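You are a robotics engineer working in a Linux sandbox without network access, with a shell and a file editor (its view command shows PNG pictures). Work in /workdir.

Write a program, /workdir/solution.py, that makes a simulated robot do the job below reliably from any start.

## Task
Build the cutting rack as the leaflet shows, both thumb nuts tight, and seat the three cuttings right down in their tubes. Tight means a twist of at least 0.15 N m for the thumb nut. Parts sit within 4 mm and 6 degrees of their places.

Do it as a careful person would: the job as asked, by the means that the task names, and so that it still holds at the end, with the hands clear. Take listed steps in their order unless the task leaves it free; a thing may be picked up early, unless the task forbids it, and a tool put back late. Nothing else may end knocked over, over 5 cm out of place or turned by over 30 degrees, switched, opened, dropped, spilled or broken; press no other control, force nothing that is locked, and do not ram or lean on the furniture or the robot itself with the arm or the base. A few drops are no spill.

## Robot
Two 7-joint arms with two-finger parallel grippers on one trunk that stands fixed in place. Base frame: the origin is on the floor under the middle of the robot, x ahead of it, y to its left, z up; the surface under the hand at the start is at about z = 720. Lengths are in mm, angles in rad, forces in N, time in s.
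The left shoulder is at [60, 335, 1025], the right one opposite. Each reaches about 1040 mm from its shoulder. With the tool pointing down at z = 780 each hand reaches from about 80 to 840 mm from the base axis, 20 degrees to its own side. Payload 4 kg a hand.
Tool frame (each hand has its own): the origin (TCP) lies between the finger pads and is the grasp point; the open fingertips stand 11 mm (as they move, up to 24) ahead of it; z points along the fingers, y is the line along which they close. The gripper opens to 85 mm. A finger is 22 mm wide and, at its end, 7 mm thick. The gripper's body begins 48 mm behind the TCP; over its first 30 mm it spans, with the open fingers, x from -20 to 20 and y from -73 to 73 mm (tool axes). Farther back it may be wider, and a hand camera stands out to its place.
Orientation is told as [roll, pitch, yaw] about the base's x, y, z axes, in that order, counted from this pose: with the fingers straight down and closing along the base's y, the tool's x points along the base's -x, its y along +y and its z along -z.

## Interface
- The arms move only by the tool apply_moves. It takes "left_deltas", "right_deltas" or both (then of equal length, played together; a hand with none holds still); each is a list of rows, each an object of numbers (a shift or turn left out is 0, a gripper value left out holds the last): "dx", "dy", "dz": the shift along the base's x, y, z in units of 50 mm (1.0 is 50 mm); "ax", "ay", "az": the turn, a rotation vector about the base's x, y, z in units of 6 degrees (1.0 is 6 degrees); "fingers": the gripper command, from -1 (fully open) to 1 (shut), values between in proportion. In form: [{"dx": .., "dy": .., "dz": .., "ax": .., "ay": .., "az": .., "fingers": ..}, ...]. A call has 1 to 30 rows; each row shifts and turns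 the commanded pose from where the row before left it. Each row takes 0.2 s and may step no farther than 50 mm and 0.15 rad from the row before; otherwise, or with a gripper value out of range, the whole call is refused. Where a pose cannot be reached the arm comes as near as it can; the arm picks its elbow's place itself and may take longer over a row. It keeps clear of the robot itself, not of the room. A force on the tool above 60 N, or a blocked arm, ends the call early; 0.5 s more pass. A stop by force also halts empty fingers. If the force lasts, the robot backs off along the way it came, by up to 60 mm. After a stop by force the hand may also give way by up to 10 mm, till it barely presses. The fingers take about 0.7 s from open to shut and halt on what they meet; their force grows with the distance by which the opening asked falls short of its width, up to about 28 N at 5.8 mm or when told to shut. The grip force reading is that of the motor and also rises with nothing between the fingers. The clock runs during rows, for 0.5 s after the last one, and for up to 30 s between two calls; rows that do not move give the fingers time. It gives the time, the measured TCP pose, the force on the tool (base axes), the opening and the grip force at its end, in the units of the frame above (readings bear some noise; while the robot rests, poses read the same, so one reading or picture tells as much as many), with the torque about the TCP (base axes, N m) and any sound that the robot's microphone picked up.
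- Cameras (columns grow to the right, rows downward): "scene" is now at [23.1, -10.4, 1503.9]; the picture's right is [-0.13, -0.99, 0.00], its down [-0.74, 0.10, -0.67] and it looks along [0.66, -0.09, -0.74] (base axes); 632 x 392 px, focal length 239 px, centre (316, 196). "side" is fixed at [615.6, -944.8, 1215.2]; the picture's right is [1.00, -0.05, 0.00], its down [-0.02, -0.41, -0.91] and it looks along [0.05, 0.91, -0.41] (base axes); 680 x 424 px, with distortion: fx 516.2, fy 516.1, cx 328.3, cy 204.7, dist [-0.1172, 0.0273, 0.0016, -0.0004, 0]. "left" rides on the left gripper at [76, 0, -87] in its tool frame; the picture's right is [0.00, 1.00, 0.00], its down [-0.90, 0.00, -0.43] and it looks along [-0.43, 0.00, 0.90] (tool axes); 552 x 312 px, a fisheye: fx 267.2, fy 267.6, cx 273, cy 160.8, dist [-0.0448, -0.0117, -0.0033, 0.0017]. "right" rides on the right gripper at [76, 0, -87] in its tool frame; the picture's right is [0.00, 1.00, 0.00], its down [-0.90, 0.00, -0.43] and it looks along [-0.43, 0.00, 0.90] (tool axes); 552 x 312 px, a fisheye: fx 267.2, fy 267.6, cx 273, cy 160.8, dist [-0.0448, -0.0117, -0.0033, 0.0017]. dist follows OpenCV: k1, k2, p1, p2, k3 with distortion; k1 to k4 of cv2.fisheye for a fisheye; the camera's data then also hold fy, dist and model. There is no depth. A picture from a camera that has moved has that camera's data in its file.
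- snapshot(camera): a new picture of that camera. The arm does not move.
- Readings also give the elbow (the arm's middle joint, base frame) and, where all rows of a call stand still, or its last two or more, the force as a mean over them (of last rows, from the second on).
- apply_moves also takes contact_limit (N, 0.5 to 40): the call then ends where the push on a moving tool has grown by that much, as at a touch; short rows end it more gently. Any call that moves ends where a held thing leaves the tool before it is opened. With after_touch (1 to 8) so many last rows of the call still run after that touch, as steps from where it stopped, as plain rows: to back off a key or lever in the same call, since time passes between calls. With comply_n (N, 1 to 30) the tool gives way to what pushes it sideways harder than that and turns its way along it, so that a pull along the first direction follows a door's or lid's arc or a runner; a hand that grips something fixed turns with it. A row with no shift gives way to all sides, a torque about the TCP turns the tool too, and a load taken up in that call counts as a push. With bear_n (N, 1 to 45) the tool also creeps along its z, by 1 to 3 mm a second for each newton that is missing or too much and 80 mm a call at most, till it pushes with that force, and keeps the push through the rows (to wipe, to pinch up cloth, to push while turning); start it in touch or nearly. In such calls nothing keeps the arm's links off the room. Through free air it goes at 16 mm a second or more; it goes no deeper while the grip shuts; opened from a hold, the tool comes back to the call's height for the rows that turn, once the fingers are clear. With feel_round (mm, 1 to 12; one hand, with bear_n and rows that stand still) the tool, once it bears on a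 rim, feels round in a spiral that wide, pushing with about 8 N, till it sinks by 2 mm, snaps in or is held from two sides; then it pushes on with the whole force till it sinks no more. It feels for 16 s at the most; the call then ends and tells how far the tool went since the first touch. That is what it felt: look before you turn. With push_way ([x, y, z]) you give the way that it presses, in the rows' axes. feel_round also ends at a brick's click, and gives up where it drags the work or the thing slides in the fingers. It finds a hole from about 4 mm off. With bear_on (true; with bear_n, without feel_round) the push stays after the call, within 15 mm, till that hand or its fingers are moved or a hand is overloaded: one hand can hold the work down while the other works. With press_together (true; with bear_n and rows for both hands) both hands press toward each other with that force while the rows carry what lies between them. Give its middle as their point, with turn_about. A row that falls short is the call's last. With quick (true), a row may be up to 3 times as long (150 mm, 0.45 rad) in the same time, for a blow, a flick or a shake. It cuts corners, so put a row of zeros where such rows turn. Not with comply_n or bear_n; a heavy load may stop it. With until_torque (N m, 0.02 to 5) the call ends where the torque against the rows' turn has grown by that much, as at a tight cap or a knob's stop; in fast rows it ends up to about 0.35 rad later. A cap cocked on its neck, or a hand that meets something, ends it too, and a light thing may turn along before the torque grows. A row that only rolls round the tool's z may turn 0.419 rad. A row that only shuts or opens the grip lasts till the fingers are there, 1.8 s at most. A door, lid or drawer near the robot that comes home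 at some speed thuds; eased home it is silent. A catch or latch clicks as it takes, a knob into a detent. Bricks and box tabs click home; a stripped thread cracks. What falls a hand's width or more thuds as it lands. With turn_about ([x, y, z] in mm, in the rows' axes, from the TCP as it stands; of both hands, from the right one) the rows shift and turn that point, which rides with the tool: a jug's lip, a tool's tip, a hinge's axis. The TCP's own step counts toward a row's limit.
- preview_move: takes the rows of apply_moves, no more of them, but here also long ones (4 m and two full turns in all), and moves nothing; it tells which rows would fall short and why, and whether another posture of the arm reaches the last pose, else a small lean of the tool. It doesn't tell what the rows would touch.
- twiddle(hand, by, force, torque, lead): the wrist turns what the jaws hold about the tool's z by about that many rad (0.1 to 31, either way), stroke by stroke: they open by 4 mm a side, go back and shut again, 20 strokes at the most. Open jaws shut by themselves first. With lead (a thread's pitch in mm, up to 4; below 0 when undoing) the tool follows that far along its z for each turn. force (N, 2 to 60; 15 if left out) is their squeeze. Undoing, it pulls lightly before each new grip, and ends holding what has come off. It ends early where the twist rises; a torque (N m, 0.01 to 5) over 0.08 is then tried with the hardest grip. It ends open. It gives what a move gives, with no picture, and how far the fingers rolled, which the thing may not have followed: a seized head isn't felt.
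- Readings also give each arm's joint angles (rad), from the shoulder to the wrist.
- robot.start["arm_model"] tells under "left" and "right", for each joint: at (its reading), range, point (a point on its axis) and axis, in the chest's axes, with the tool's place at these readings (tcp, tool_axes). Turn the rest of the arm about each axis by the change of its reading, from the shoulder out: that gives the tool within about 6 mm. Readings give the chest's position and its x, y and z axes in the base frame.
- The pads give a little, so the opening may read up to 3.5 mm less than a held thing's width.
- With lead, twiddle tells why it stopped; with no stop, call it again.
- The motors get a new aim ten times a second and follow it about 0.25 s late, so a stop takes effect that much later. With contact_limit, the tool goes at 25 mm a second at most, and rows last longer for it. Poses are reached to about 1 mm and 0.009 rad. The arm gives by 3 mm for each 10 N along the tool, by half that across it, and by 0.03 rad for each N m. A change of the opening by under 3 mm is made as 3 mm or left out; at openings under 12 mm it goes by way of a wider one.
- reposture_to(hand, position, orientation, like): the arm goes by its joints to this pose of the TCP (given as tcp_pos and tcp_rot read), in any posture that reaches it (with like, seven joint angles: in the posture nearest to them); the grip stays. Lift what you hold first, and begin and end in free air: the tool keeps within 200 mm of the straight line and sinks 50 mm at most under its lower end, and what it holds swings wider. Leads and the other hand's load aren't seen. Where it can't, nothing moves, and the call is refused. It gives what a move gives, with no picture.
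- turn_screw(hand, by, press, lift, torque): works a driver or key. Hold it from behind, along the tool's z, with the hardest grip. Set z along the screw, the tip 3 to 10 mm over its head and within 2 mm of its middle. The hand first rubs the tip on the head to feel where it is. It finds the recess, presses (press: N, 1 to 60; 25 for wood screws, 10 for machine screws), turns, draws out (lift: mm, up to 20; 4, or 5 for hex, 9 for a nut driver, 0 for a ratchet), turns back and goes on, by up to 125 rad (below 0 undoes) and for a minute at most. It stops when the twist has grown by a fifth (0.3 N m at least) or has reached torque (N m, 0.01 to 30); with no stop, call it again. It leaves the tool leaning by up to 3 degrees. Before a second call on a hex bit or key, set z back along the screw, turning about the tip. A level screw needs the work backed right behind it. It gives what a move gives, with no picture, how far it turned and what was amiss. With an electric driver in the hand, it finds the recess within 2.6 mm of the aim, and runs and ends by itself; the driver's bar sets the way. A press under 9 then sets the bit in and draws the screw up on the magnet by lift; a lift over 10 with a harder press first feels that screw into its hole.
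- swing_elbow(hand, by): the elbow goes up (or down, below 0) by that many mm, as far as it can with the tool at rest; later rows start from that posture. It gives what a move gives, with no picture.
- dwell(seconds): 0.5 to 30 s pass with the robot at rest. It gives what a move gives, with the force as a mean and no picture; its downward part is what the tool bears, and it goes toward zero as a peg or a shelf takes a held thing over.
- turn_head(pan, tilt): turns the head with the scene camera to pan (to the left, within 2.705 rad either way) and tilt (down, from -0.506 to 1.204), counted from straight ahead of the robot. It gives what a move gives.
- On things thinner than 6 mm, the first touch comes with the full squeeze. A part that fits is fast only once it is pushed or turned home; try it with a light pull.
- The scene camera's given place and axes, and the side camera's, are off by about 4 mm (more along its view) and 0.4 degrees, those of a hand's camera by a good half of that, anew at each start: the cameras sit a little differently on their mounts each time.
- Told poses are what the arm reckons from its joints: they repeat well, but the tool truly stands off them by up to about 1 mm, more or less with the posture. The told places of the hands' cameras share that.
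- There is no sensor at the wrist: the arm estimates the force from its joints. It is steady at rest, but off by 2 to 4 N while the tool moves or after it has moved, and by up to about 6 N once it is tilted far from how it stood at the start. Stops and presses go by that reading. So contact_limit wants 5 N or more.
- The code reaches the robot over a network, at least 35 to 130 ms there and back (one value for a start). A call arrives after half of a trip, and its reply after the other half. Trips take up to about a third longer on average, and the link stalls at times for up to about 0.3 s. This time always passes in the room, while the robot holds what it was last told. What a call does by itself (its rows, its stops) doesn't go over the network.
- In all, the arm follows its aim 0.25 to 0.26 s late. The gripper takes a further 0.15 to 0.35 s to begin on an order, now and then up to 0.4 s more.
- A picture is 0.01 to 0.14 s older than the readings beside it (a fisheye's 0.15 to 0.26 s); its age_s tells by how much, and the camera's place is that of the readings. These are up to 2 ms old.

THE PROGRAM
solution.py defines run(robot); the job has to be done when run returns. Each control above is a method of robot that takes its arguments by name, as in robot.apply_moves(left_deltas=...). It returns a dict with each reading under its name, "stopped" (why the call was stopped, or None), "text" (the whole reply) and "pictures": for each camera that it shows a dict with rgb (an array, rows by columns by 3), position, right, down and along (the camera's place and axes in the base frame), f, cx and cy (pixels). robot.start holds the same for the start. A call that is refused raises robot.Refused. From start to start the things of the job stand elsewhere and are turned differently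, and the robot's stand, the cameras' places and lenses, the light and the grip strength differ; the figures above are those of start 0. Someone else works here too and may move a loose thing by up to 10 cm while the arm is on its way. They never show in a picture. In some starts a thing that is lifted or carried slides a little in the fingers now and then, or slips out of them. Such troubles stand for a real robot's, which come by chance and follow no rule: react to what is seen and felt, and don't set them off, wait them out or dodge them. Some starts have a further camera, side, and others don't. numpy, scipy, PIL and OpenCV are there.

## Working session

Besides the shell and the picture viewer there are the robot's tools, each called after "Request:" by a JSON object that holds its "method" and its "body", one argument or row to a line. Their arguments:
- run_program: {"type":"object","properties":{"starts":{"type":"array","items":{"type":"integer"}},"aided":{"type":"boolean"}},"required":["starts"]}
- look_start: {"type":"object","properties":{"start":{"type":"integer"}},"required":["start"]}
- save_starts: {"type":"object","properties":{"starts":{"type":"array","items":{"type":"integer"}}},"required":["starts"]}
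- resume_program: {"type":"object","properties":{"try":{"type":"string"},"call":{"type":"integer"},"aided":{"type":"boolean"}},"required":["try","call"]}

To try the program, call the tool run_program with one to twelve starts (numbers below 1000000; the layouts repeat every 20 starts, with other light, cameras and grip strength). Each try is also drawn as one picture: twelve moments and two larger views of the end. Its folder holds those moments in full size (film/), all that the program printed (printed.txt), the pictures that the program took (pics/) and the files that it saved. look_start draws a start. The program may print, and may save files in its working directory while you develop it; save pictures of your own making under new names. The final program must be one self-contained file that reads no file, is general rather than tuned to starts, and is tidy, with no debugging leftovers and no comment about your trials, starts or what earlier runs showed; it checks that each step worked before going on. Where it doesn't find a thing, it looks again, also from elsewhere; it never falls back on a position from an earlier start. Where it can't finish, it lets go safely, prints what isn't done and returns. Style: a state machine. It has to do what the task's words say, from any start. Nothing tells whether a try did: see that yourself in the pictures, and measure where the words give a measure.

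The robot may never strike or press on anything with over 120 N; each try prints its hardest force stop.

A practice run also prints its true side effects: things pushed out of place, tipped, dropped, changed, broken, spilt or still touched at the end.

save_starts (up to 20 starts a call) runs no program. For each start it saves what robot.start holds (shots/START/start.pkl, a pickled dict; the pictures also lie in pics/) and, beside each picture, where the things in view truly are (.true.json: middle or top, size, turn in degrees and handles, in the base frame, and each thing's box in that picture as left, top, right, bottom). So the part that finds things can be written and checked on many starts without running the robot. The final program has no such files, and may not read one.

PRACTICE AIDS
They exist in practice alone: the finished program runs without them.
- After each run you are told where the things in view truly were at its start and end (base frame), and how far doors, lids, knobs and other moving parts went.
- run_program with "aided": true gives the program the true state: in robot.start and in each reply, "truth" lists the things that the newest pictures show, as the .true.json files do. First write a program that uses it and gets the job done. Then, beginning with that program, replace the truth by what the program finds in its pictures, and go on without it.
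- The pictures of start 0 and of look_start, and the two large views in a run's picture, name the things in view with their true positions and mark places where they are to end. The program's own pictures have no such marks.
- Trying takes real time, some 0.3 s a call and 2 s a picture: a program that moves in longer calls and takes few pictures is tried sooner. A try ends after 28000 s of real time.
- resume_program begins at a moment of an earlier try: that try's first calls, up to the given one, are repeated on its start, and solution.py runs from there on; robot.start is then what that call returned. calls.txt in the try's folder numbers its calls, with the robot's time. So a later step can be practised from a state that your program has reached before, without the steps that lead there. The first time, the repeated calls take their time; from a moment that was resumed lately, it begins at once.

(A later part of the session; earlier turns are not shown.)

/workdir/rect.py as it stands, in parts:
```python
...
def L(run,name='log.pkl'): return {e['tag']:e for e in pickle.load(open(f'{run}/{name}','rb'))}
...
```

```bash
cd /workdir; R=$(ls -d runs/010*); grep -v "608.0, 235\|upright.*-16\|^right_" $R/printed.txt | cut -c1-200; tail -3 $R/calls.txt
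```

```text
touch t 143.8 left [715.2, 15.4, 853.5] [-0.018, -0.035, -0.007] F [-0.8, -0.8, -0.1] T [0.28, 0.07, -0.1] w 24.0 27.6 stop stopped in row 10 (left hand): the force on the tool changed
 t 149.0 left [716.0, 15.3, 849.9] [-0.007, -0.026, 0.002] F [-0.9, -0.2, -0.2] T [0.09, 0.08, -0.02] w 34.0 0.1 stop 
grip t 156.6 left [715.8, 14.9, 850.2] [0.014, -0.026, -0.844] F [-0.2, -0.3, 1.2] T [0.07, -0.05, -0.07] w 23.2 27.8 stop 
turn t 163.5 left [715.7, 15.7, 849.2] [-0.012, -0.023, -0.007] F [0.2, 0.0, -0.1] T [0.08, 0.17, 0.07] w 23.2 27.9 stop 
[0.429, 1.306, -0.187, 0.199, 0.18, 1.613, 2.683]
    TRUE rack upright [717.0, 14.0, 784.0] -91.0 1 [738.0, 830.0]
    TRUE thumb nut [717.0, 15.0, 833.0] -44.0 1 [825.0, 840.0]
back t 171.0 left [715.7, 14.6, 849.6] [0.014, -0.028, -0.803] F [-0.1, 0.3, 0.0] T [-0.04, 0.17, -0.13] w 32.0 0.1 stop 
grip t 172.6 left [716.1, 15.0, 849.4] [0.014, -0.028, -0.805] F [0.3, 0.3, 2.2] T [-0.03, 0.14, -0.14] w 23.6 27.7 stop 
turn t 182.6 left [715.9, 15.7, 848.3] [-0.011, -0.023, 0.003] F [0.4, 0.7, -0.6] T [0.09, 0.04, -0.08] w 23.6 27.5 stop 
[0.412, 1.33, -0.478, 0.173, 0.468, 1.632, 2.646]
    TRUE rack upright [717.0, 14.0, 784.0] -91.0 1 [738.0, 830.0]
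    TRUE thumb nut [716.0, 14.0, 832.0] 4.0 1 [824.0, 840.0]
back t 189.9 left [715.2, 15.8, 848.4] [0.014, -0.03, -0.839] F [1.0, 0.5, -0.6] T [0.0, 0.04, 0.0] w 32.4 0.1 stop 
grip t 191.5 left [716.1, 15.7, 849.1] [0.015, -0.033, -0.841] F [2.2, 0.1, 1.5] T [0.02, -0.11, 0.08] w 23.6 27.5 stop 
turn t 197.5 left [715.9, 15.9, 848.1] [-0.012, -0.023, 0.005] F [1.2, 0.0, 1.1] T [0.05, -0.03, -0.02] w 23.6 27.7 stop 
[0.403, 1.323, -0.529, 0.201, 0.513, 1.618, 2.634]
    TRUE rack upright [717.0, 14.0, 784.0] -91.0 1 [738.0, 830.0]
    TRUE thumb nut [716.0, 14.0, 831.0] 50.0 1 [823.0, 839.0]
back t 205.0 left [715.9, 15.4, 847.5] [0.014, -0.029, -0.852] F [-0.3, -0.5, -0.9] T [0.12, -0.05, 0.15] w 32.4 0.0 stop 
grip t 206.6 left [716.1, 15.4, 847.8] [0.012, -0.029, -0.852] F [0.3, -0.5, 0.3] T [0.15, -0.04, 0.13] w 23.6 27.7 stop 
turn t 212.6 left [715.7, 15.9, 846.8] [-0.009, -0.022, 0.009] F [1.7, 0.4, 2.5] T [0.23, 0.15, 0.09] w 23.2 28.0 stop 
[0.414, 1.321, -0.414, 0.194, 0.403, 1.618, 2.642]
    TRUE rack upright [717.0, 14.0, 784.0] -91.0 0 [738.0, 829.0]
    TRUE thumb nut [717.0, 14.0, 830.0] 102.0 1 [822.0, 838.0]
back t 220.4 left [715.9, 15.6, 846.3] [0.016, -0.026, -0.829] F [-0.5, -0.6, -0.3] T [0.4, -0.09, -0.01] w 32.4 0.0 stop 
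grip t 221.6 left [715.8, 15.4, 846.9] [0.016, -0.028, -0.829] F [0.0, 0.1, 1.8] T [0.21, -0.02, -0.01] w 24.0 27.7 stop 
turn t 227.7 left [715.6, 15.6, 845.8] [-0.012, -0.023, -0.014] F [0.7, -0.6, 0.3] T [0.29, 0.02, 0.03] w 24.0 27.7 stop 
[0.414, 1.312, -0.347, 0.209, 0.335, 1.606, 2.672]
    TRUE rack upright [717.0, 14.0, 784.0] -91.0 1 [738.0, 830.0]
    TRUE thumb nut [716.0, 14.0, 829.0] 149.0 1 [822.0, 837.0]
back t 235.1 left [716.1, 15.1, 845.3] [0.016, -0.028, -0.819] F [0.2, -0.7, -1.2] T [0.18, 0.0, 0.13] w 32.8 0.1 stop 
grip t 236.5 left [716.1, 15.5, 845.5] [0.014, -0.028, -0.82] F [0.7, -0.3, 0.9] T [0.11, 0.07, 0.16] w 23.2 28.5 stop 
turn t 242.7 left [715.6, 15.5, 845.1] [-0.007, -0.023, -0.012] F [0.2, 0.0, -1.0] T [0.29, 0.23, 0.01] w 23.2 27.7 stop 
[0.41, 1.33, -0.494, 0.187, 0.483, 1.623, 2.656]
    TRUE rack upright [717.0, 14.0, 784.0] -91.0 1 [738.0, 830.0]
    TRUE thumb nut [716.0, 14.0, 829.0] -165.0 1 [821.0, 837.0]
back t 250.2 left [716.0, 14.7, 844.5] [0.016, -0.028, -0.843] F [0.0, 0.2, -1.2] T [0.05, 0.1, 0.02] w 32.0 0.0 stop 
grip t 251.6 left [716.2, 14.9, 845.3] [0.014, -0.03, -0.843] F [0.8, 0.0, 2.3] T [-0.05, 0.15, -0.02] w 23.6 27.5 stop 
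turn t 257.6 left [715.5, 15.6, 844.7] [-0.009, -0.023, 0.009] F [0.1, 1.0, 3.2] T [0.06, 0.29, 0.26] w 23.2 27.8 stop 
[0.415, 1.321, -0.377, 0.197, 0.368, 1.613, 2.644]
    TRUE rack upright [719.0, 14.0, 784.0] -92.0 0 [738.0, 829.0]
    TRUE thumb nut [718.0, 14.0, 828.0] -104.0 0 [820.0, 835.0]
back t 265.3 left [715.5, 15.1, 844.1] [0.014, -0.026, -0.845] F [0.1, -0.5, 0.1] T [0.1, 0.14, 0.07] w 32.0 0.1 stop 
grip t 266.7 left [716.0, 15.9, 844.9] [0.016, -0.026, -0.843] F [0.8, 1.3, 1.9] T [0.05, 0.16, 0.08] w 23.6 27.3 stop 
turn t 278.2 left [714.5, 15.4, 844.7] [-0.009, -0.024, 0.009] F [-2.5, 1.4, 5.7] T [0.07, 0.29, 0.19] w 23.6 28.0 stop 
[0.408, 1.312, -0.433, 0.225, 0.422, 1.599, 2.63]
    TRUE rack upright [719.0, 14.0, 783.0] -92.0 0 [738.0, 829.0]
    TRUE thumb nut [719.0, 14.0, 827.0] -141.0 0 [820.0, 835.0]
back t 286.4 left [715.0, 13.8, 843.9] [0.011, -0.026, -0.841] F [-1.6, -0.4, 2.7] T [0.2, 0.28, 0.0] w 32.4 1.0 stop 
grip t 288.2 left [716.4, 15.7, 844.8] [0.009, -0.028, -0.84] F [1.5, -0.8, 4.2] T [0.25, 0.33, -0.04] w 24.0 28.2 stop 
turn t 290.9 left [715.9, 14.9, 845.2] [0.028, -0.007, -1.751] F [0.5, 0.4, 1.8] T [0.2, -0.01, 0.08] w 23.6 27.4 stop stopped in row 4 (left hand): the torque grew by the amount 
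[0.489, 1.292, 0.41, 0.237, -0.396, 1.602, -1.785]
    TRUE rack upright [717.0, 14.0, 784.0] -90.0 1 [738.0, 830.0]
    TRUE thumb nut [716.0, 15.0, 828.0] -140.0 1 [820.0, 836.0]
more t 291.7 left [715.8, 14.7, 845.2] [0.028, -0.004, -1.782] F [1.6, 0.3, 1.3] T [-0.02, 0.01, 0.19] w 23.6 28.2 stop 
    TRUE thumb nut [716.0, 15.0, 828.0] -142.0 1 [820.0, 836.0]
more t 292.6 left [715.8, 14.4, 845.3] [0.024, -0.009, -1.818] F [-0.2, 0.2, 0.0] T [-0.19, 0.12, 0.29] w 23.6 27.9 stop 
    TRUE thumb nut [716.0, 14.0, 828.0] -142.0 1 [820.0, 836.0]
more t 293.5 left [716.1, 14.7, 845.4] [0.025, -0.009, -1.855] F [-0.5, -0.2, 0.7] T [0.02, -0.04, 0.28] w 23.6 27.9 stop 
    TRUE thumb nut [716.0, 14.0, 828.0] -143.0 1 [820.0, 836.0]
more t 294.3 left [715.9, 15.0, 845.4] [0.032, -0.007, -1.894] F [0.2, -0.7, -0.1] T [0.14, 0.06, 0.33] w 23.6 28.2 stop 
    TRUE thumb nut [716.0, 14.0, 828.0] -143.0 1 [820.0, 836.0]
more t 295.1 left [715.8, 14.9, 845.6] [0.032, -0.007, -1.939] F [0.6, -0.2, 0.2] T [0.08, 0.15, 0.22] w 24.0 27.9 stop 
    TRUE thumb nut [716.0, 14.0, 828.0] -143.0 1 [820.0, 836.0]
more t 295.9 left [715.8, 15.0, 845.7] [0.031, -0.007, -1.976] F [-0.4, -0.4, -0.2] T [0.14, -0.04, 0.17] w 24.0 27.6 stop 
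    TRUE thumb nut [716.0, 14.0, 828.0] -143.0 2 [820.0, 836.0]
more t 296.8 left [715.7, 14.9, 845.6] [0.03, -0.002, -2.023] F [1.4, -1.1, 1.0] T [0.27, 0.23, 0.19] w 23.6 28.0 stop 
    TRUE thumb nut [716.0, 14.0, 828.0] -143.0 2 [820.0, 836.0]
more t 297.6 left [715.7, 15.0, 845.6] [0.028, -0.002, -2.063] F [0.6, -0.7, -1.1] T [0.12, 0.15, 0.18] w 23.6 28.1 stop 
    TRUE thumb nut [716.0, 14.0, 828.0] -143.0 2 [820.0, 836.0]
more t 298.4 left [715.9, 15.0, 845.6] [0.026, -0.002, -2.105] F [0.2, -0.5, -0.4] T [0.16, 0.01, 0.13] w 23.6 28.4 stop 
    TRUE thumb nut [716.0, 14.0, 828.0] -143.0 2 [820.0, 836.0]
more t 299.2 left [715.7, 15.0, 845.6] [0.026, -0.002, -2.143] F [0.5, -0.8, -1.7] T [0.08, 0.08, 0.03] w 23.6 27.6 stop 
    TRUE thumb nut [716.0, 14.0, 828.0] -143.0 2 [820.0, 836.0]
dwell t 300.9 left [715.7, 15.0, 845.6] [0.026, -0.002, -2.143] F [0.4, -0.2, -0.4] T [0.03, 0.14, -0.01] w 23.6 27.9 stop 
time: 300.9
left_tcp_pos: [715.7, 15.0, 845.6]
left_tcp_rot: [0.026, -0.002, -2.143]
left_contact_force: [0.4, -0.2, -0.4]
left_mean force: [0.38, -0.42, -0.66]
left_torque: [0.03, 0.14, -0.01]
left_gripper_width: 23.6
left_grip_force: 27.9
left_joint angles: [0.48, 1.3, 0.377, 0.216, -0.37, 1.616, -1.4]
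left_elbow: [423.1, 147.9, 1135.0]
chest position: [0.0, 0.1, 1024.7]
chest axes: [[1.0, 0.0, 0.0], [0.0, 1.0, 0.0], [0.0, 0.0, 1.0]]
head pan, tilt: [-0.131, 0.836]
open t 302.3 left [716.2, 14.5, 844.7] [0.033, 0.002, -2.143] F [-0.6, -1.0, -0.2] T [0.28, -0.02, 0.0] w 34.4 0.1 stop 
    TRUE rack upright [718.0, 14.0, 783.0] -92.0 0 [738.0, 829.0]
    TRUE tube rail [719.0, -76.0, 815.0] -90.0 0 [810.0, 820.0]
    TRUE thumb nut [718.0, 14.0, 827.0] -142.0 0 [820.0, 835.0]
    TRUE cutting rack base [718.0, -76.0, 742.0] -90.0 0 [732.0, 752.0]
 t 308.3 left [601.5, 248.9, 899.5] [-0.007, 0.002, 1.498] F [-0.4, 0.2, -0.1] T [0.0, 0.06, 0.03] w 34.4 0.0 stop 
[0.037, 0.695, -0.195, 1.354, 0.14, 1.1, 1.395]
166 302.4 s snapshot
167 303.6 s apply_moves
168 308.3 s apply_moves
```

```bash
cd /workdir; ls; cat cam.py rect.py vl.py explib.py mk.sh
```

```text
cam.py
e1.py
e2.py
e3.py
e4.py
e5.py
e6.py
e7.py
e8.py
explib.py
mk.sh
pics
rect.py
runs
shots
solution.py
start0
v
vl.py
import numpy as np, cv2, json
def load(path):
    p=json.load(open(path.replace('.png','.json')))
    p['rgb']=cv2.imread(path)[:,:,::-1].copy()
    return p
def project(p,P):
    P=np.asarray(P,float)
    d=P-np.asarray(p['position'])
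    x=d@np.asarray(p['right']);y=d@np.asarray(p['down']);z=d@np.asarray(p['along'])
    f=p['f'];fy=p.get('fy',f);k=p.get('dist');m=p.get('model')
    if m=='fisheye':
        r=np.hypot(x,y);t=np.arctan2(r,z);t2=t*t
        td=t*(1+t2*(k[0]+t2*(k[1]+t2*(k[2]+t2*k[3]))));s=td/np.maximum(r,1e-9)
        u,v=x*s,y*s
    else:
        z=np.maximum(z,1e-6);u,v=x/z,y/z
        if k is not None:
            r2=u*u+v*v;g=1+r2*(k[0]+r2*(k[1]+r2*k[4]))
            u,v=u*g+2*k[2]*u*v+k[3]*(r2+2*u*u),v*g+k[2]*(r2+2*v*v)+2*k[3]*u*v
    return np.stack([p['cx']+f*u,p['cy']+fy*v],-1)
def plane(p,o,a,b,na,nb):
    A,B=np.meshgrid(np.arange(na),np.arange(nb))
    P=np.asarray(o,float)+A[...,None]*np.asarray(a,float)+B[...,None]*np.asarray(b,float)
    uv=project(p,P).astype(np.float32)
    return cv2.remap(p['rgb'],uv[...,0],uv[...,1],cv2.INTER_CUBIC)
def save(n,im): cv2.imwrite(n,np.ascontiguousarray(im[...,::-1]) if im.ndim==3 else im)
def grid(ims,nc):
    h=max(i.shape[0] for i in ims);w=max(i.shape[1] for i in ims)
    nr=(len(ims)+nc-1)//nc
    G=np.zeros((nr*h,nc*w,3),np.uint8)
    for k,i in enumerate(ims):
        if i.ndim==2: i=np.dstack([i]*3)
        G[(k//nc)*h:(k//nc)*h+i.shape[0],(k%nc)*w:(k%nc)*w+i.shape[1]]=i
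    return G
import pickle
from cam import *
def L(run,name='log.pkl'): return {e['tag']:e for e in pickle.load(open(f'{run}/{name}','rb'))}
def ruled(p,o,a,b,na,nb,s,step=10,lab=(0,0),sg=(1,1)):
    # a,b unit directions; s px per mm
    im=plane(p,o,np.array(a)/s,np.array(b)/s,int(na*s),int(nb*s)).copy()
    for i in range(0,int(na)+1,step):
        for j in range(0,int(nb)+1,step): cv2.circle(im,(int(i*s),int(j*s)),1,(0,255,255),-1)
        cv2.putText(im,str(int(lab[0]+sg[0]*i)),(int(i*s)-8,12),0,.38,(0,0,255),1)
    for j in range(0,int(nb)+1,step): cv2.putText(im,str(int(lab[1]+sg[1]*j)),(0,int(j*s)+4),0,.38,(0,0,255),1)
    return im
def top(p,x0,x1,y0,y1,z,s,step=10): return ruled(p,[x0,y0,z],[0,1,0],[1,0,0],y1-y0,x1-x0,s,step,(y0,x0))
import sys,pickle
from cam import *
def show(run,tags,out,sc=1.7,nc=2,name='log.pkl'):
    L=pickle.load(open(f'{run}/{name}','rb'))
    ims=[]
    for e in L:
        if tags and e['tag'] not in tags: continue
        im=cv2.resize(e['pic']['rgb'],None,fx=sc,fy=sc,interpolation=cv2.INTER_CUBIC)
        cv2.putText(im,e['tag'],(5,20),0,.7,(0,255,255),2); ims.append(im)
    save(out,grid(ims,nc))
if __name__=='__main__':
    show(sys.argv[1],sys.argv[4:],'v/a.png',float(sys.argv[2]),int(sys.argv[3]))
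import numpy as np, pickle, time
from scipy.spatial.transform import Rotation as Rot
R0=np.diag([-1.,1,-1])
def rpy(r): return Rot.from_euler('xyz',r)
class X:
    def __init__(s,robot):
        s.r=robot; s.last=robot.start; s.log=[]
    def pose(s,h): return np.array(s.last[h+'_tcp_pos'],float), rpy(s.last[h+'_tcp_rot'])
    def rows(s,h,p,r=(0,0,0),step=45,f=None,nmin=1):
        p0,r0=s.pose(h)
        d=np.array(p,float)-p0; w=(rpy(r)*r0.inv()).as_rotvec()
        n=max(nmin,int(np.ceil(max(np.linalg.norm(d)/step,np.linalg.norm(w)/0.14))))
        row=dict(zip(('dx','dy','dz','ax','ay','az'),map(float,np.r_[d/50,w/np.radians(6)]/n)))
        if f is not None: row['fingers']=f
        return [dict(row) for _ in range(n)]
    def go(s,h,p,r=(0,0,0),step=45,f=None,still=1,**kw):
        rows=s.rows(h,p,r,step,f)+[{} for _ in range(still)]
        return s.call('apply_moves',**{h+'_deltas':rows},**kw)
    def call(s,name,**kw):
        t=time.time()
        o=getattr(s.r,name)(**kw); s.last={**s.last,**o}; s.o=o
        return o
    def show(s,h,tag=''):
        o=s.last
        print(tag,'t',o['time'],h,o[h+'_tcp_pos'],o[h+'_tcp_rot'],'F',o[h+'_contact_force'],'T',o[h+'_torque'],'w',o[h+'_gripper_width'],o[h+'_grip_force'],'stop',(o.get('stopped') or '')[:60])
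    def snap(s,c,tag):
        o=s.call('snapshot',camera=c)
        s.log.append(dict(tag=tag,cam=c,pic=o['pictures'][c],st={k:v for k,v in s.last.items() if k not in('pictures','arm_model')}))
    def dump(s,n='log.pkl'): pickle.dump(s.log,open(n,'wb'))
    def truth(s,*names):
        for t in s.last.get('truth',[]) if isinstance(s.last.get('truth'),list) else s.last.get('truth',{}).get('things',[]):
            if any(n in t['name'] for n in names): print('    TRUE',t['name'],t['centre'],t.get('yaw'),t.get('tilt'),t.get('foot_top_z'))
    def grip(s,h,w):
        return s.call('apply_moves',**{h+'_deltas':[{'fingers':float(np.clip(1-2*w/85,-1,1))}]})
    def rel(s,h,d,n=1,still=1,**kw):
        rows=[dict(dx=d[0]/50/n,dy=d[1]/50/n,dz=d[2]/50/n) for _ in range(n)]+[{} for _ in range(still)]
        return s.call('apply_moves',**{h+'_deltas':rows},**kw)
    def extra(s):
        for l in s.o['text'].split('\n'):
            if not l.startswith(('left_','right_','time','chest','head','left joints','right joints')): print('    |',l[:300])
    def fine(s,h,p,r,tol=.35,n=3,**kw):
        s.go(h,p,r,**kw)
        for i in range(n):
            p0,r0=s.pose(h)
            if np.linalg.norm(p0-p)<tol and (rpy(r)*r0.inv()).magnitude()<.004: break
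            s.go(h,p,r)
def E(pitch=0,roll=0,yaw=0):
    return (Rot.from_euler('x',roll)*Rot.from_euler('y',pitch)*Rot.from_euler('z',yaw)).as_euler('xyz')
#!/bin/bash
cat explib.py "$1" > solution.py
```

```bash
cd /workdir; for f in e3.py e4.py e5.py e6.py e7.py e8.py; do echo "#### $f"; cat $f; done; ls runs runs/010_start0; cat shots/0/pics/000_scene.true.json | head -80
```

```text
#### e3.py
def run(robot):
    x=X(robot); h='left'
    x.go('right',[500,-420,1000])
    r=(0,-.55,0)
    for y0,y1 in ((160,-165),(235,15)):
        x.go(h,[660,y0,870],r,f=0.)
        x.go(h,[680,y0,830],r)
        x.fine(h,[697,y0+.6,795],r)
        x.grip(h,0); x.show(h,'grip')
        x.rel(h,[0,0,60],3)
        x.go(h,[712,y1+.6,860],r)
        x.fine(h,[712,y1+.6,820],r); x.show(h)
        x.rel(h,[0,0,-30],15,0,contact_limit=8); x.show(h,'touch'); x.extra()
        x.rel(h,[0,0,0],1,2); x.show(h,'still')
        for i in range(8):
            x.rel(h,[0,0,-2],1,2); x.show(h,'down'); x.extra()
            if x.last[h+'_contact_force'][2]>25: break
        x.snap(h,f'in{y1}'); x.truth('upright','base')
        for i in range(8):
            x.rel(h,[0,0,3],1,2); x.show(h,'up'); x.extra()
            if x.last[h+'_contact_force'][2]<3: break
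        x.grip(h,40); x.show(h,'open')
        x.rel(h,[-40,0,70],3); x.snap(h,f'out{y1}'); x.truth('upright','base')
    x.go(h,[550,250,950])
    h='right'
    x.go(h,[700,-200,920],E(-.3,0,-1.5708),f=-.3)
    r=E(-.31,0,-1.5708)
    x.go(h,[820,-100,830],r); x.show(h); x.snap(h,'rail0')
    x.fine(h,[841.5,-100,780],r); x.show(h); x.snap(h,'rail1')
    x.rel(h,[0,0,-25],12,0,contact_limit=6); x.show(h,'touch'); x.extra(); x.snap(h,'rail2'); x.snap('side','srail2')
    x.rel(h,[0,0,0],1,2); x.show(h,'still')
    x.dump()
#### e4.py
def run(robot):
    x=X(robot); h='right'
    r=E(-.31,0,-1.5708)
    x.rel(h,[0,0,2],1,1); x.show(h)
    x.grip(h,0); x.show(h,'grip'); x.truth('rail'); x.snap(h,'g0')
    x.rel(h,[0,0,30],3); x.show(h,'lift'); x.snap(h,'g1'); x.truth('rail')
    x.go(h,[800,-100,865],r)
    x.fine(h,[711.3,-100.5,860],r); x.show(h); x.snap(h,'g2'); x.truth('rail','upright'); x.snap('side','sg2')
    x.go('left',[650,120,850],E(-.5,-.5,0)); x.show('left'); x.snap('left','lg2')
    x.go('left',[550,250,950])
    x.rel(h,[0,0,-40],20,0,contact_limit=8); x.show(h,'touch'); x.extra(); x.snap(h,'g3'); x.truth('rail','upright')
    x.dump()
#### e5.py
def run(robot):
    x=X(robot); h='right'
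    r=E(-.31,0,-1.5708)
    x.rel(h,[0,0,2],1,1); x.show(h)
    x.grip(h,0); x.show(h,'grip'); x.truth('rail')
    x.rel(h,[0,0,30],3)
    x.go(h,[800,-100,865],r)
    r=E(-.31,0,-1.5708+.012)
    x.fine(h,[712.9,-100.2,850],r); x.show(h); x.truth('rail','upright')
    x.rel(h,[0,0,-30],15,0,contact_limit=6); x.show(h,'touch'); x.extra(); x.truth('rail','upright')
    x.grip(h,54); x.rel(h,[0,0,50],2); x.truth('rail','upright'); x.snap(h,'railon')
    x.go(h,[650,-300,930],(0,0,0))
    h='left'
    r=E(-.036,-.018,0)
    x.go(h,[608,160,850],r)
    x.fine(h,[607,161,770],r); x.snap(h,'n0')
    x.go(h,[607,161,760],r); x.show(h)
    x.grip(h,0); x.show(h,'grip'); x.snap(h,'n1'); x.truth('nut')
    x.rel(h,[0,0,110],3); x.truth('nut')
    x.go(h,[700,60,865],r); x.snap(h,'n2')
    x.fine(h,[717,15,862],r); x.show(h); x.snap(h,'n3'); x.truth('nut','upright'); x.snap('side','sn3')
    x.rel(h,[0,0,-20],10,0,contact_limit=6); x.show(h,'touch'); x.extra(); x.truth('nut','upright'); x.snap(h,'n4')
    x.dump()
#### e6.py
def run(robot):
    x=X(robot); h='left'
    x.rel(h,[0,0,4],1,1); x.rel(h,[-2,1,0],1,2); x.show(h); x.truth('nut'); x.snap(h,'m0')
    x.rel(h,[0,0,-14],10,0,contact_limit=6); x.show(h,'touch'); x.extra(); x.truth('nut'); x.snap(h,'m1')
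    x.call('apply_moves',left_deltas=[{'az':1.4}]*21); x.show(h,'back'); x.extra(); x.truth('nut'); print(x.last['left_joint angles'])
    x.call('apply_moves',left_deltas=[{'az':-1.4}]*21,bear_n=4); x.show(h,'fwd'); x.extra(); x.truth('nut')
    x.snap(h,'m2')
    for i in range(5):
        x.call('twiddle',hand=h,by=12.5,force=15,torque=.25,lead=1.0); x.show(h,'tw'); x.extra(); print([k for k in x.o]) if i==0 else 0; x.snap(h,f'tw{i}'); x.truth('nut')
        if x.last['stopped'] or 'twist' in x.o['text'].split('time:')[0] and 'rose' in x.o['text']: break
    x.dump()
#### e7.py
def run(robot):
    x=X(robot); h='left'
    x.rel(h,[0,0,4],1,1); x.rel(h,[-2,1,0],1,2)
    x.rel(h,[0,0,-14],10,0,contact_limit=6); x.show(h,'touch')
    x.grip(h,34); x.truth('nut'); x.snap(h,'rel')
    r=E(-.026,-.012,0)
    x.fine(h,[716,15.2,850],r); x.show(h); print(x.last['left_joint angles']); x.snap(h,'rel2')
    ax=rpy(r).apply([0,0,-1.])
    def roll(a,step=.41,**kw):
        n=int(np.ceil(abs(a)/step)); w=ax*a/n/np.radians(6)
        o=x.call('apply_moves',left_deltas=[dict(ax=w[0],ay=w[1],az=w[2])]*n,**kw); return o
    j=x.last['left_joint angles'][6]
    roll(-2.8-j); x.show(h,'back'); print(x.last['left_joint angles'])
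    for i in range(8):
        x.call('apply_moves',left_deltas=[{'fingers':1.},{'dz':-.9/50}]); x.show(h,'grip')
        j=x.last['left_joint angles'][6]
        roll(2.8-j,until_torque=.2); x.show(h,'turn'); x.extra(); print(x.last['left_joint angles']); x.truth('nut','upright')
        if x.last['stopped']:
            for k in range(6):
                roll(.03); x.show(h,'more'); x.truth('nut')
                if abs(x.last['left_torque'][2])>.6: break
            break
        x.grip(h,32)
        j=x.last['left_joint angles'][6]
        roll(-2.8-j); x.show(h,'back')
    x.grip(h,34); x.show(h,'open'); x.snap(h,'end')
    x.dump()
#### e8.py
def run(robot):
    x=X(robot); h='left'
    x.rel(h,[0,0,4],1,1); x.rel(h,[-2,1,0],1,2)
    x.rel(h,[0,0,-14],10,0,contact_limit=6); x.show(h,'touch')
    x.grip(h,34)
    r=E(-.026,-.012,0)
    x.fine(h,[716,15.2,850],r); x.show(h)
    ax=rpy(r).apply([0,0,-1.])
    def roll(a,step=.41,**kw):
        n=int(np.ceil(abs(a)/step)); w=ax*a/n/np.radians(6)
        o=x.call('apply_moves',left_deltas=[dict(ax=w[0],ay=w[1],az=w[2])]*n,**kw); return o
    j=x.last['left_joint angles'][6]
    roll(-2.8-j)
    for i in range(9):
        x.call('apply_moves',left_deltas=[{'fingers':1.},{'dz':-.9/50}]); x.show(h,'grip')
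        j=x.last['left_joint angles'][6]
        roll(2.8-j,until_torque=.45); x.show(h,'turn'); print(x.last['left_joint angles']); x.truth('nut','upright')
        if x.last['stopped']:
            for k in range(10):
                roll(.04); x.show(h,'more'); x.truth('nut'); x.extra()
                if abs(x.last['left_torque'][2])>1.0: break
            x.call('dwell',seconds=1); x.show(h,'dwell'); print(x.o['text'])
            break
        x.grip(h,32)
        j=x.last['left_joint angles'][6]
        roll(-2.8-j); x.show(h,'back')
    x.grip(h,34); x.show(h,'open'); x.snap(h,'end'); x.truth('nut','upright','base','rail')
    x.rel(h,[-20,10,30],2)
    x.go(h,[600,250,900],(0,0,1.5)); x.show(h); print(x.last['left_joint angles'])
    x.dump()
runs:
002_start2
003_start0
004_start0
005_start0
006_start0
007_start0
008_start0
009_start0
010_start0

runs/010_start0:
calls.txt
film
film.png
log.pkl
pics
printed.txt
solution.py
{"time_s": 0.0, "things": [{"name": "rack upright", "centre": [703.0, 235.0, 777.0], "size": [14.0, 64.0, 91.0], "yaw": -90.0, "tilt": 0, "foot_top_z": [732.0, 823.0], "box": [229, 191, 237, 210]}, {"name": "rack upright", "centre": [703.0, 160.0, 777.0], "size": [14.0, 64.0, 91.0], "yaw": -90.0, "tilt": 0, "foot_top_z": [732.0, 823.0], "box": [250, 194, 255, 209]}, {"name": "tube rail", "centre": [848.0, -75.0, 749.0], "size": [212.0, 42.0, 10.0], "yaw": -90.0, "tilt": 0, "foot_top_z": [744.0, 754.0], "box": [282, 168, 328, 180]}, {"name": "rooting tube", "centre": [698.0, -290.0, 778.0], "size": [24.0, 24.0, 92.0], "yaw": -90.0, "tilt": 0, "foot_top_z": [732.0, 824.0], "box": [355, 179, 363, 194]}, {"name": "rooting tube", "centre": [698.0, -359.0, 778.0], "size": [24.0, 24.0, 92.0], "yaw": -90.0, "tilt": 0, "foot_top_z": [732.0, 824.0], "box":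 [371, 178, 378, 192]}, {"name": "rooting tube", "centre": [698.0, -428.0, 778.0], "size": [24.0, 24.0, 92.0], "yaw": -90.0, "tilt": 0, "foot_top_z": [732.0, 824.0], "box": [386, 175, 395, 191]}, {"name": "ivy cutting", "centre": [612.0, -363.0, 779.0], "size": [38.0, 34.0, 91.0], "yaw": -90.0, "tilt": 0, "foot_top_z": [733.0, 824.0], "box": [379, 192, 388, 203]}, {"name": "nerve plant cutting", "centre": [613.0, -432.0, 775.0], "size": [37.0, 31.0, 85.0], "yaw": -90.0, "tilt": 0, "foot_top_z": [733.0, 818.0], "box": [395, 191, 405, 202]}, {"name": "peperomia cutting", "centre": [615.0, -296.0, 780.0], "size": [40.0, 30.0, 94.0], "yaw": -90.0, "tilt": 0, "foot_top_z": [733.0, 827.0], "box": [362, 194, 372, 205]}, {"name": "thumb nut", "centre": [608.0, 235.0, 739.0], "size": [24.0, 24.0, 15.0], "yaw": -90.0, "tilt": 0, "foot_top_z": [732.0, 747.0], "box": [229, 220, 236, 227]}, {"name": "thumb nut", "centre": [608.0, 160.0, 739.0], "size": [24.0, 24.0, 15.0], "yaw": -90.0, "tilt": 0, "foot_top_z": [732.0, 747.0], "box": [249, 218, 255, 225]}, {"name": "cutting rack base", "centre": [718.0, -75.0, 742.0], "size": [224.0, 80.0, 20.0], "yaw": -90.0, "tilt": 0, "foot_top_z": [732.0, 752.0], "box": [282, 185, 336, 206]}, {"name": "cutting rack board", "centre": [728.0, -75.0, 749.0], "size": [780.0, 320.0, 59.0], "yaw": -90.0, "tilt": 0, "foot_top_z": [720.0, 779.0], "box": [211, 165, 407, 237]}]}
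```

View /workdir/start0/pics/000_scene.png

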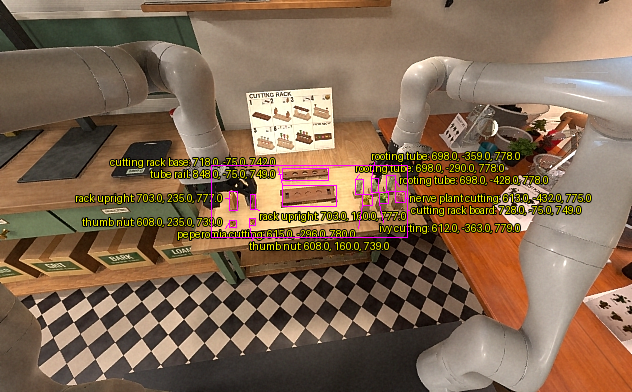

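```bash
cd /workdir; python3 vl.py runs/003_start0 1.4 2 rplants r1 r2 r3 r4 r5 r6 l0; python3 -c "
from rect import *
for run in ['003','004']:
  l=L(f'runs/{run}_start0')
  for t,e in l.items():
    c=e['cam']; print(run,t,c,e['st'].get(c+'_tcp_pos'),e['st'].get(c+'_tcp_rot'))
"
```

```text
003 rplants right [600.2, -359.7, 949.7] [0.0, 0.002, 0.0]
003 r1 right [640.2, -360.0, 880.2] [0.0, 0.0, 0.0]
003 r2 right [699.7, -359.6, 880.3] [0.0, 0.0, 0.0]
003 r3 right [609.8, -360.9, 869.5] [0.0, -0.002, -0.002]
003 r4 right [559.5, -359.3, 870.3] [0.002, -0.597, -0.002]
003 r5 right [532.5, -360.1, 799.7] [-0.005, -0.897, 0.011]
003 r6 right [597.7, -360.2, 951.0] [-0.002, -0.007, 0.0]
003 l0 left [620.2, 199.8, 949.5] [0.002, 0.002, 0.002]
003 l1 left [609.7, 199.8, 849.9] [0.002, 0.0, 0.002]
003 l2 left [610.0, 160.3, 780.4] [0.0, -0.001, -0.005]
003 l2b left [609.9, 159.7, 870.8] [-0.002, -0.003, 0.004]
003 l3 left [700.2, 159.7, 859.1] [-0.004, 0.0, 0.002]
003 l3b left [700.6, 176.8, 863.9] [0.0, 0.0, -0.64]
003 l3c left [700.5, 99.7, 869.8] [-0.003, 0.002, 1.565]
003 l3d left [699.4, 100.8, 829.6] [0.005, 0.0, 1.572]
003 l3e left [701.2, 49.6, 871.3] [-0.005, -0.002, -0.004]
003 l4 left [704.9, 14.6, 879.2] [-0.005, -0.002, -0.002]
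003 l5 left [704.9, 7.5, 873.4] [-0.006, -0.01, -0.002]
003 l6 left [719.9, 15.7, 789.3] [-0.002, 0.002, 0.005]
003 l7 left [717.5, 5.7, 789.9] [-0.005, -0.003, 0.004]
003 l8 left [716.1, -3.7, 789.7] [-0.007, -0.014, 0.003]
003 l9 left [717.0, -4.5, 790.8] [-0.009, -0.016, 0.003]
003 l10 left [718.2, -4.6, 790.4] [-0.01, -0.019, 0.004]
003 l11 left [719.2, -3.6, 790.2] [-0.011, -0.022, 0.003]
003 l12 left [796.3, -45.1, 855.6] [-0.012, -0.375, 0.005]
003 l13 left [797.7, -47.8, 856.7] [-0.014, -0.384, 0.005]
003 l14 left [822.3, -34.3, 867.4] [-0.016, -0.445, 0.007]
003 l15 left [812.3, -36.9, 875.9] [-0.012, -0.426, -0.002]
004 a0 left [659.2, 159.4, 870.3] [-0.005, -0.546, 0.005]
004 w60 left [659.1, 160.3, 870.5] [-0.006, -0.548, 0.007]
004 w40 left [659.1, 160.2, 870.4] [-0.006, -0.548, 0.007]
004 w24 left [659.1, 160.3, 870.4] [-0.006, -0.548, 0.007]
004 w14 left [659.1, 160.2, 870.4] [-0.006, -0.548, 0.007]
004 w0 left [659.1, 160.3, 870.4] [-0.006, -0.548, 0.007]
004 a1 left [680.7, 159.7, 830.0] [0.005, -0.55, -0.009]
004 a2 left [696.8, 160.5, 794.5] [0.005, -0.55, 0.002]
004 a3 left [696.5, 160.4, 794.4] [0.005, -0.55, 0.0]
004 a4 left [696.7, 160.7, 834.5] [0.005, -0.55, 0.002]
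004 s4 side None None
004 a5 left [696.5, 159.7, 874.3] [0.005, -0.55, 0.002]
004 a6 left [711.8, -165.1, 875.6] [-0.002, -0.551, 0.003]
004 s6 side None None
004 r6 right [718.0, -291.0, 889.5] [0.0, 0.002, 0.002]
004 a7 left [711.8, -164.5, 820.4] [-0.003, -0.551, -0.003]
004 a8 left [712.1, -164.6, 800.9] [-0.004, -0.552, -0.003]
004 s8 side None None
```

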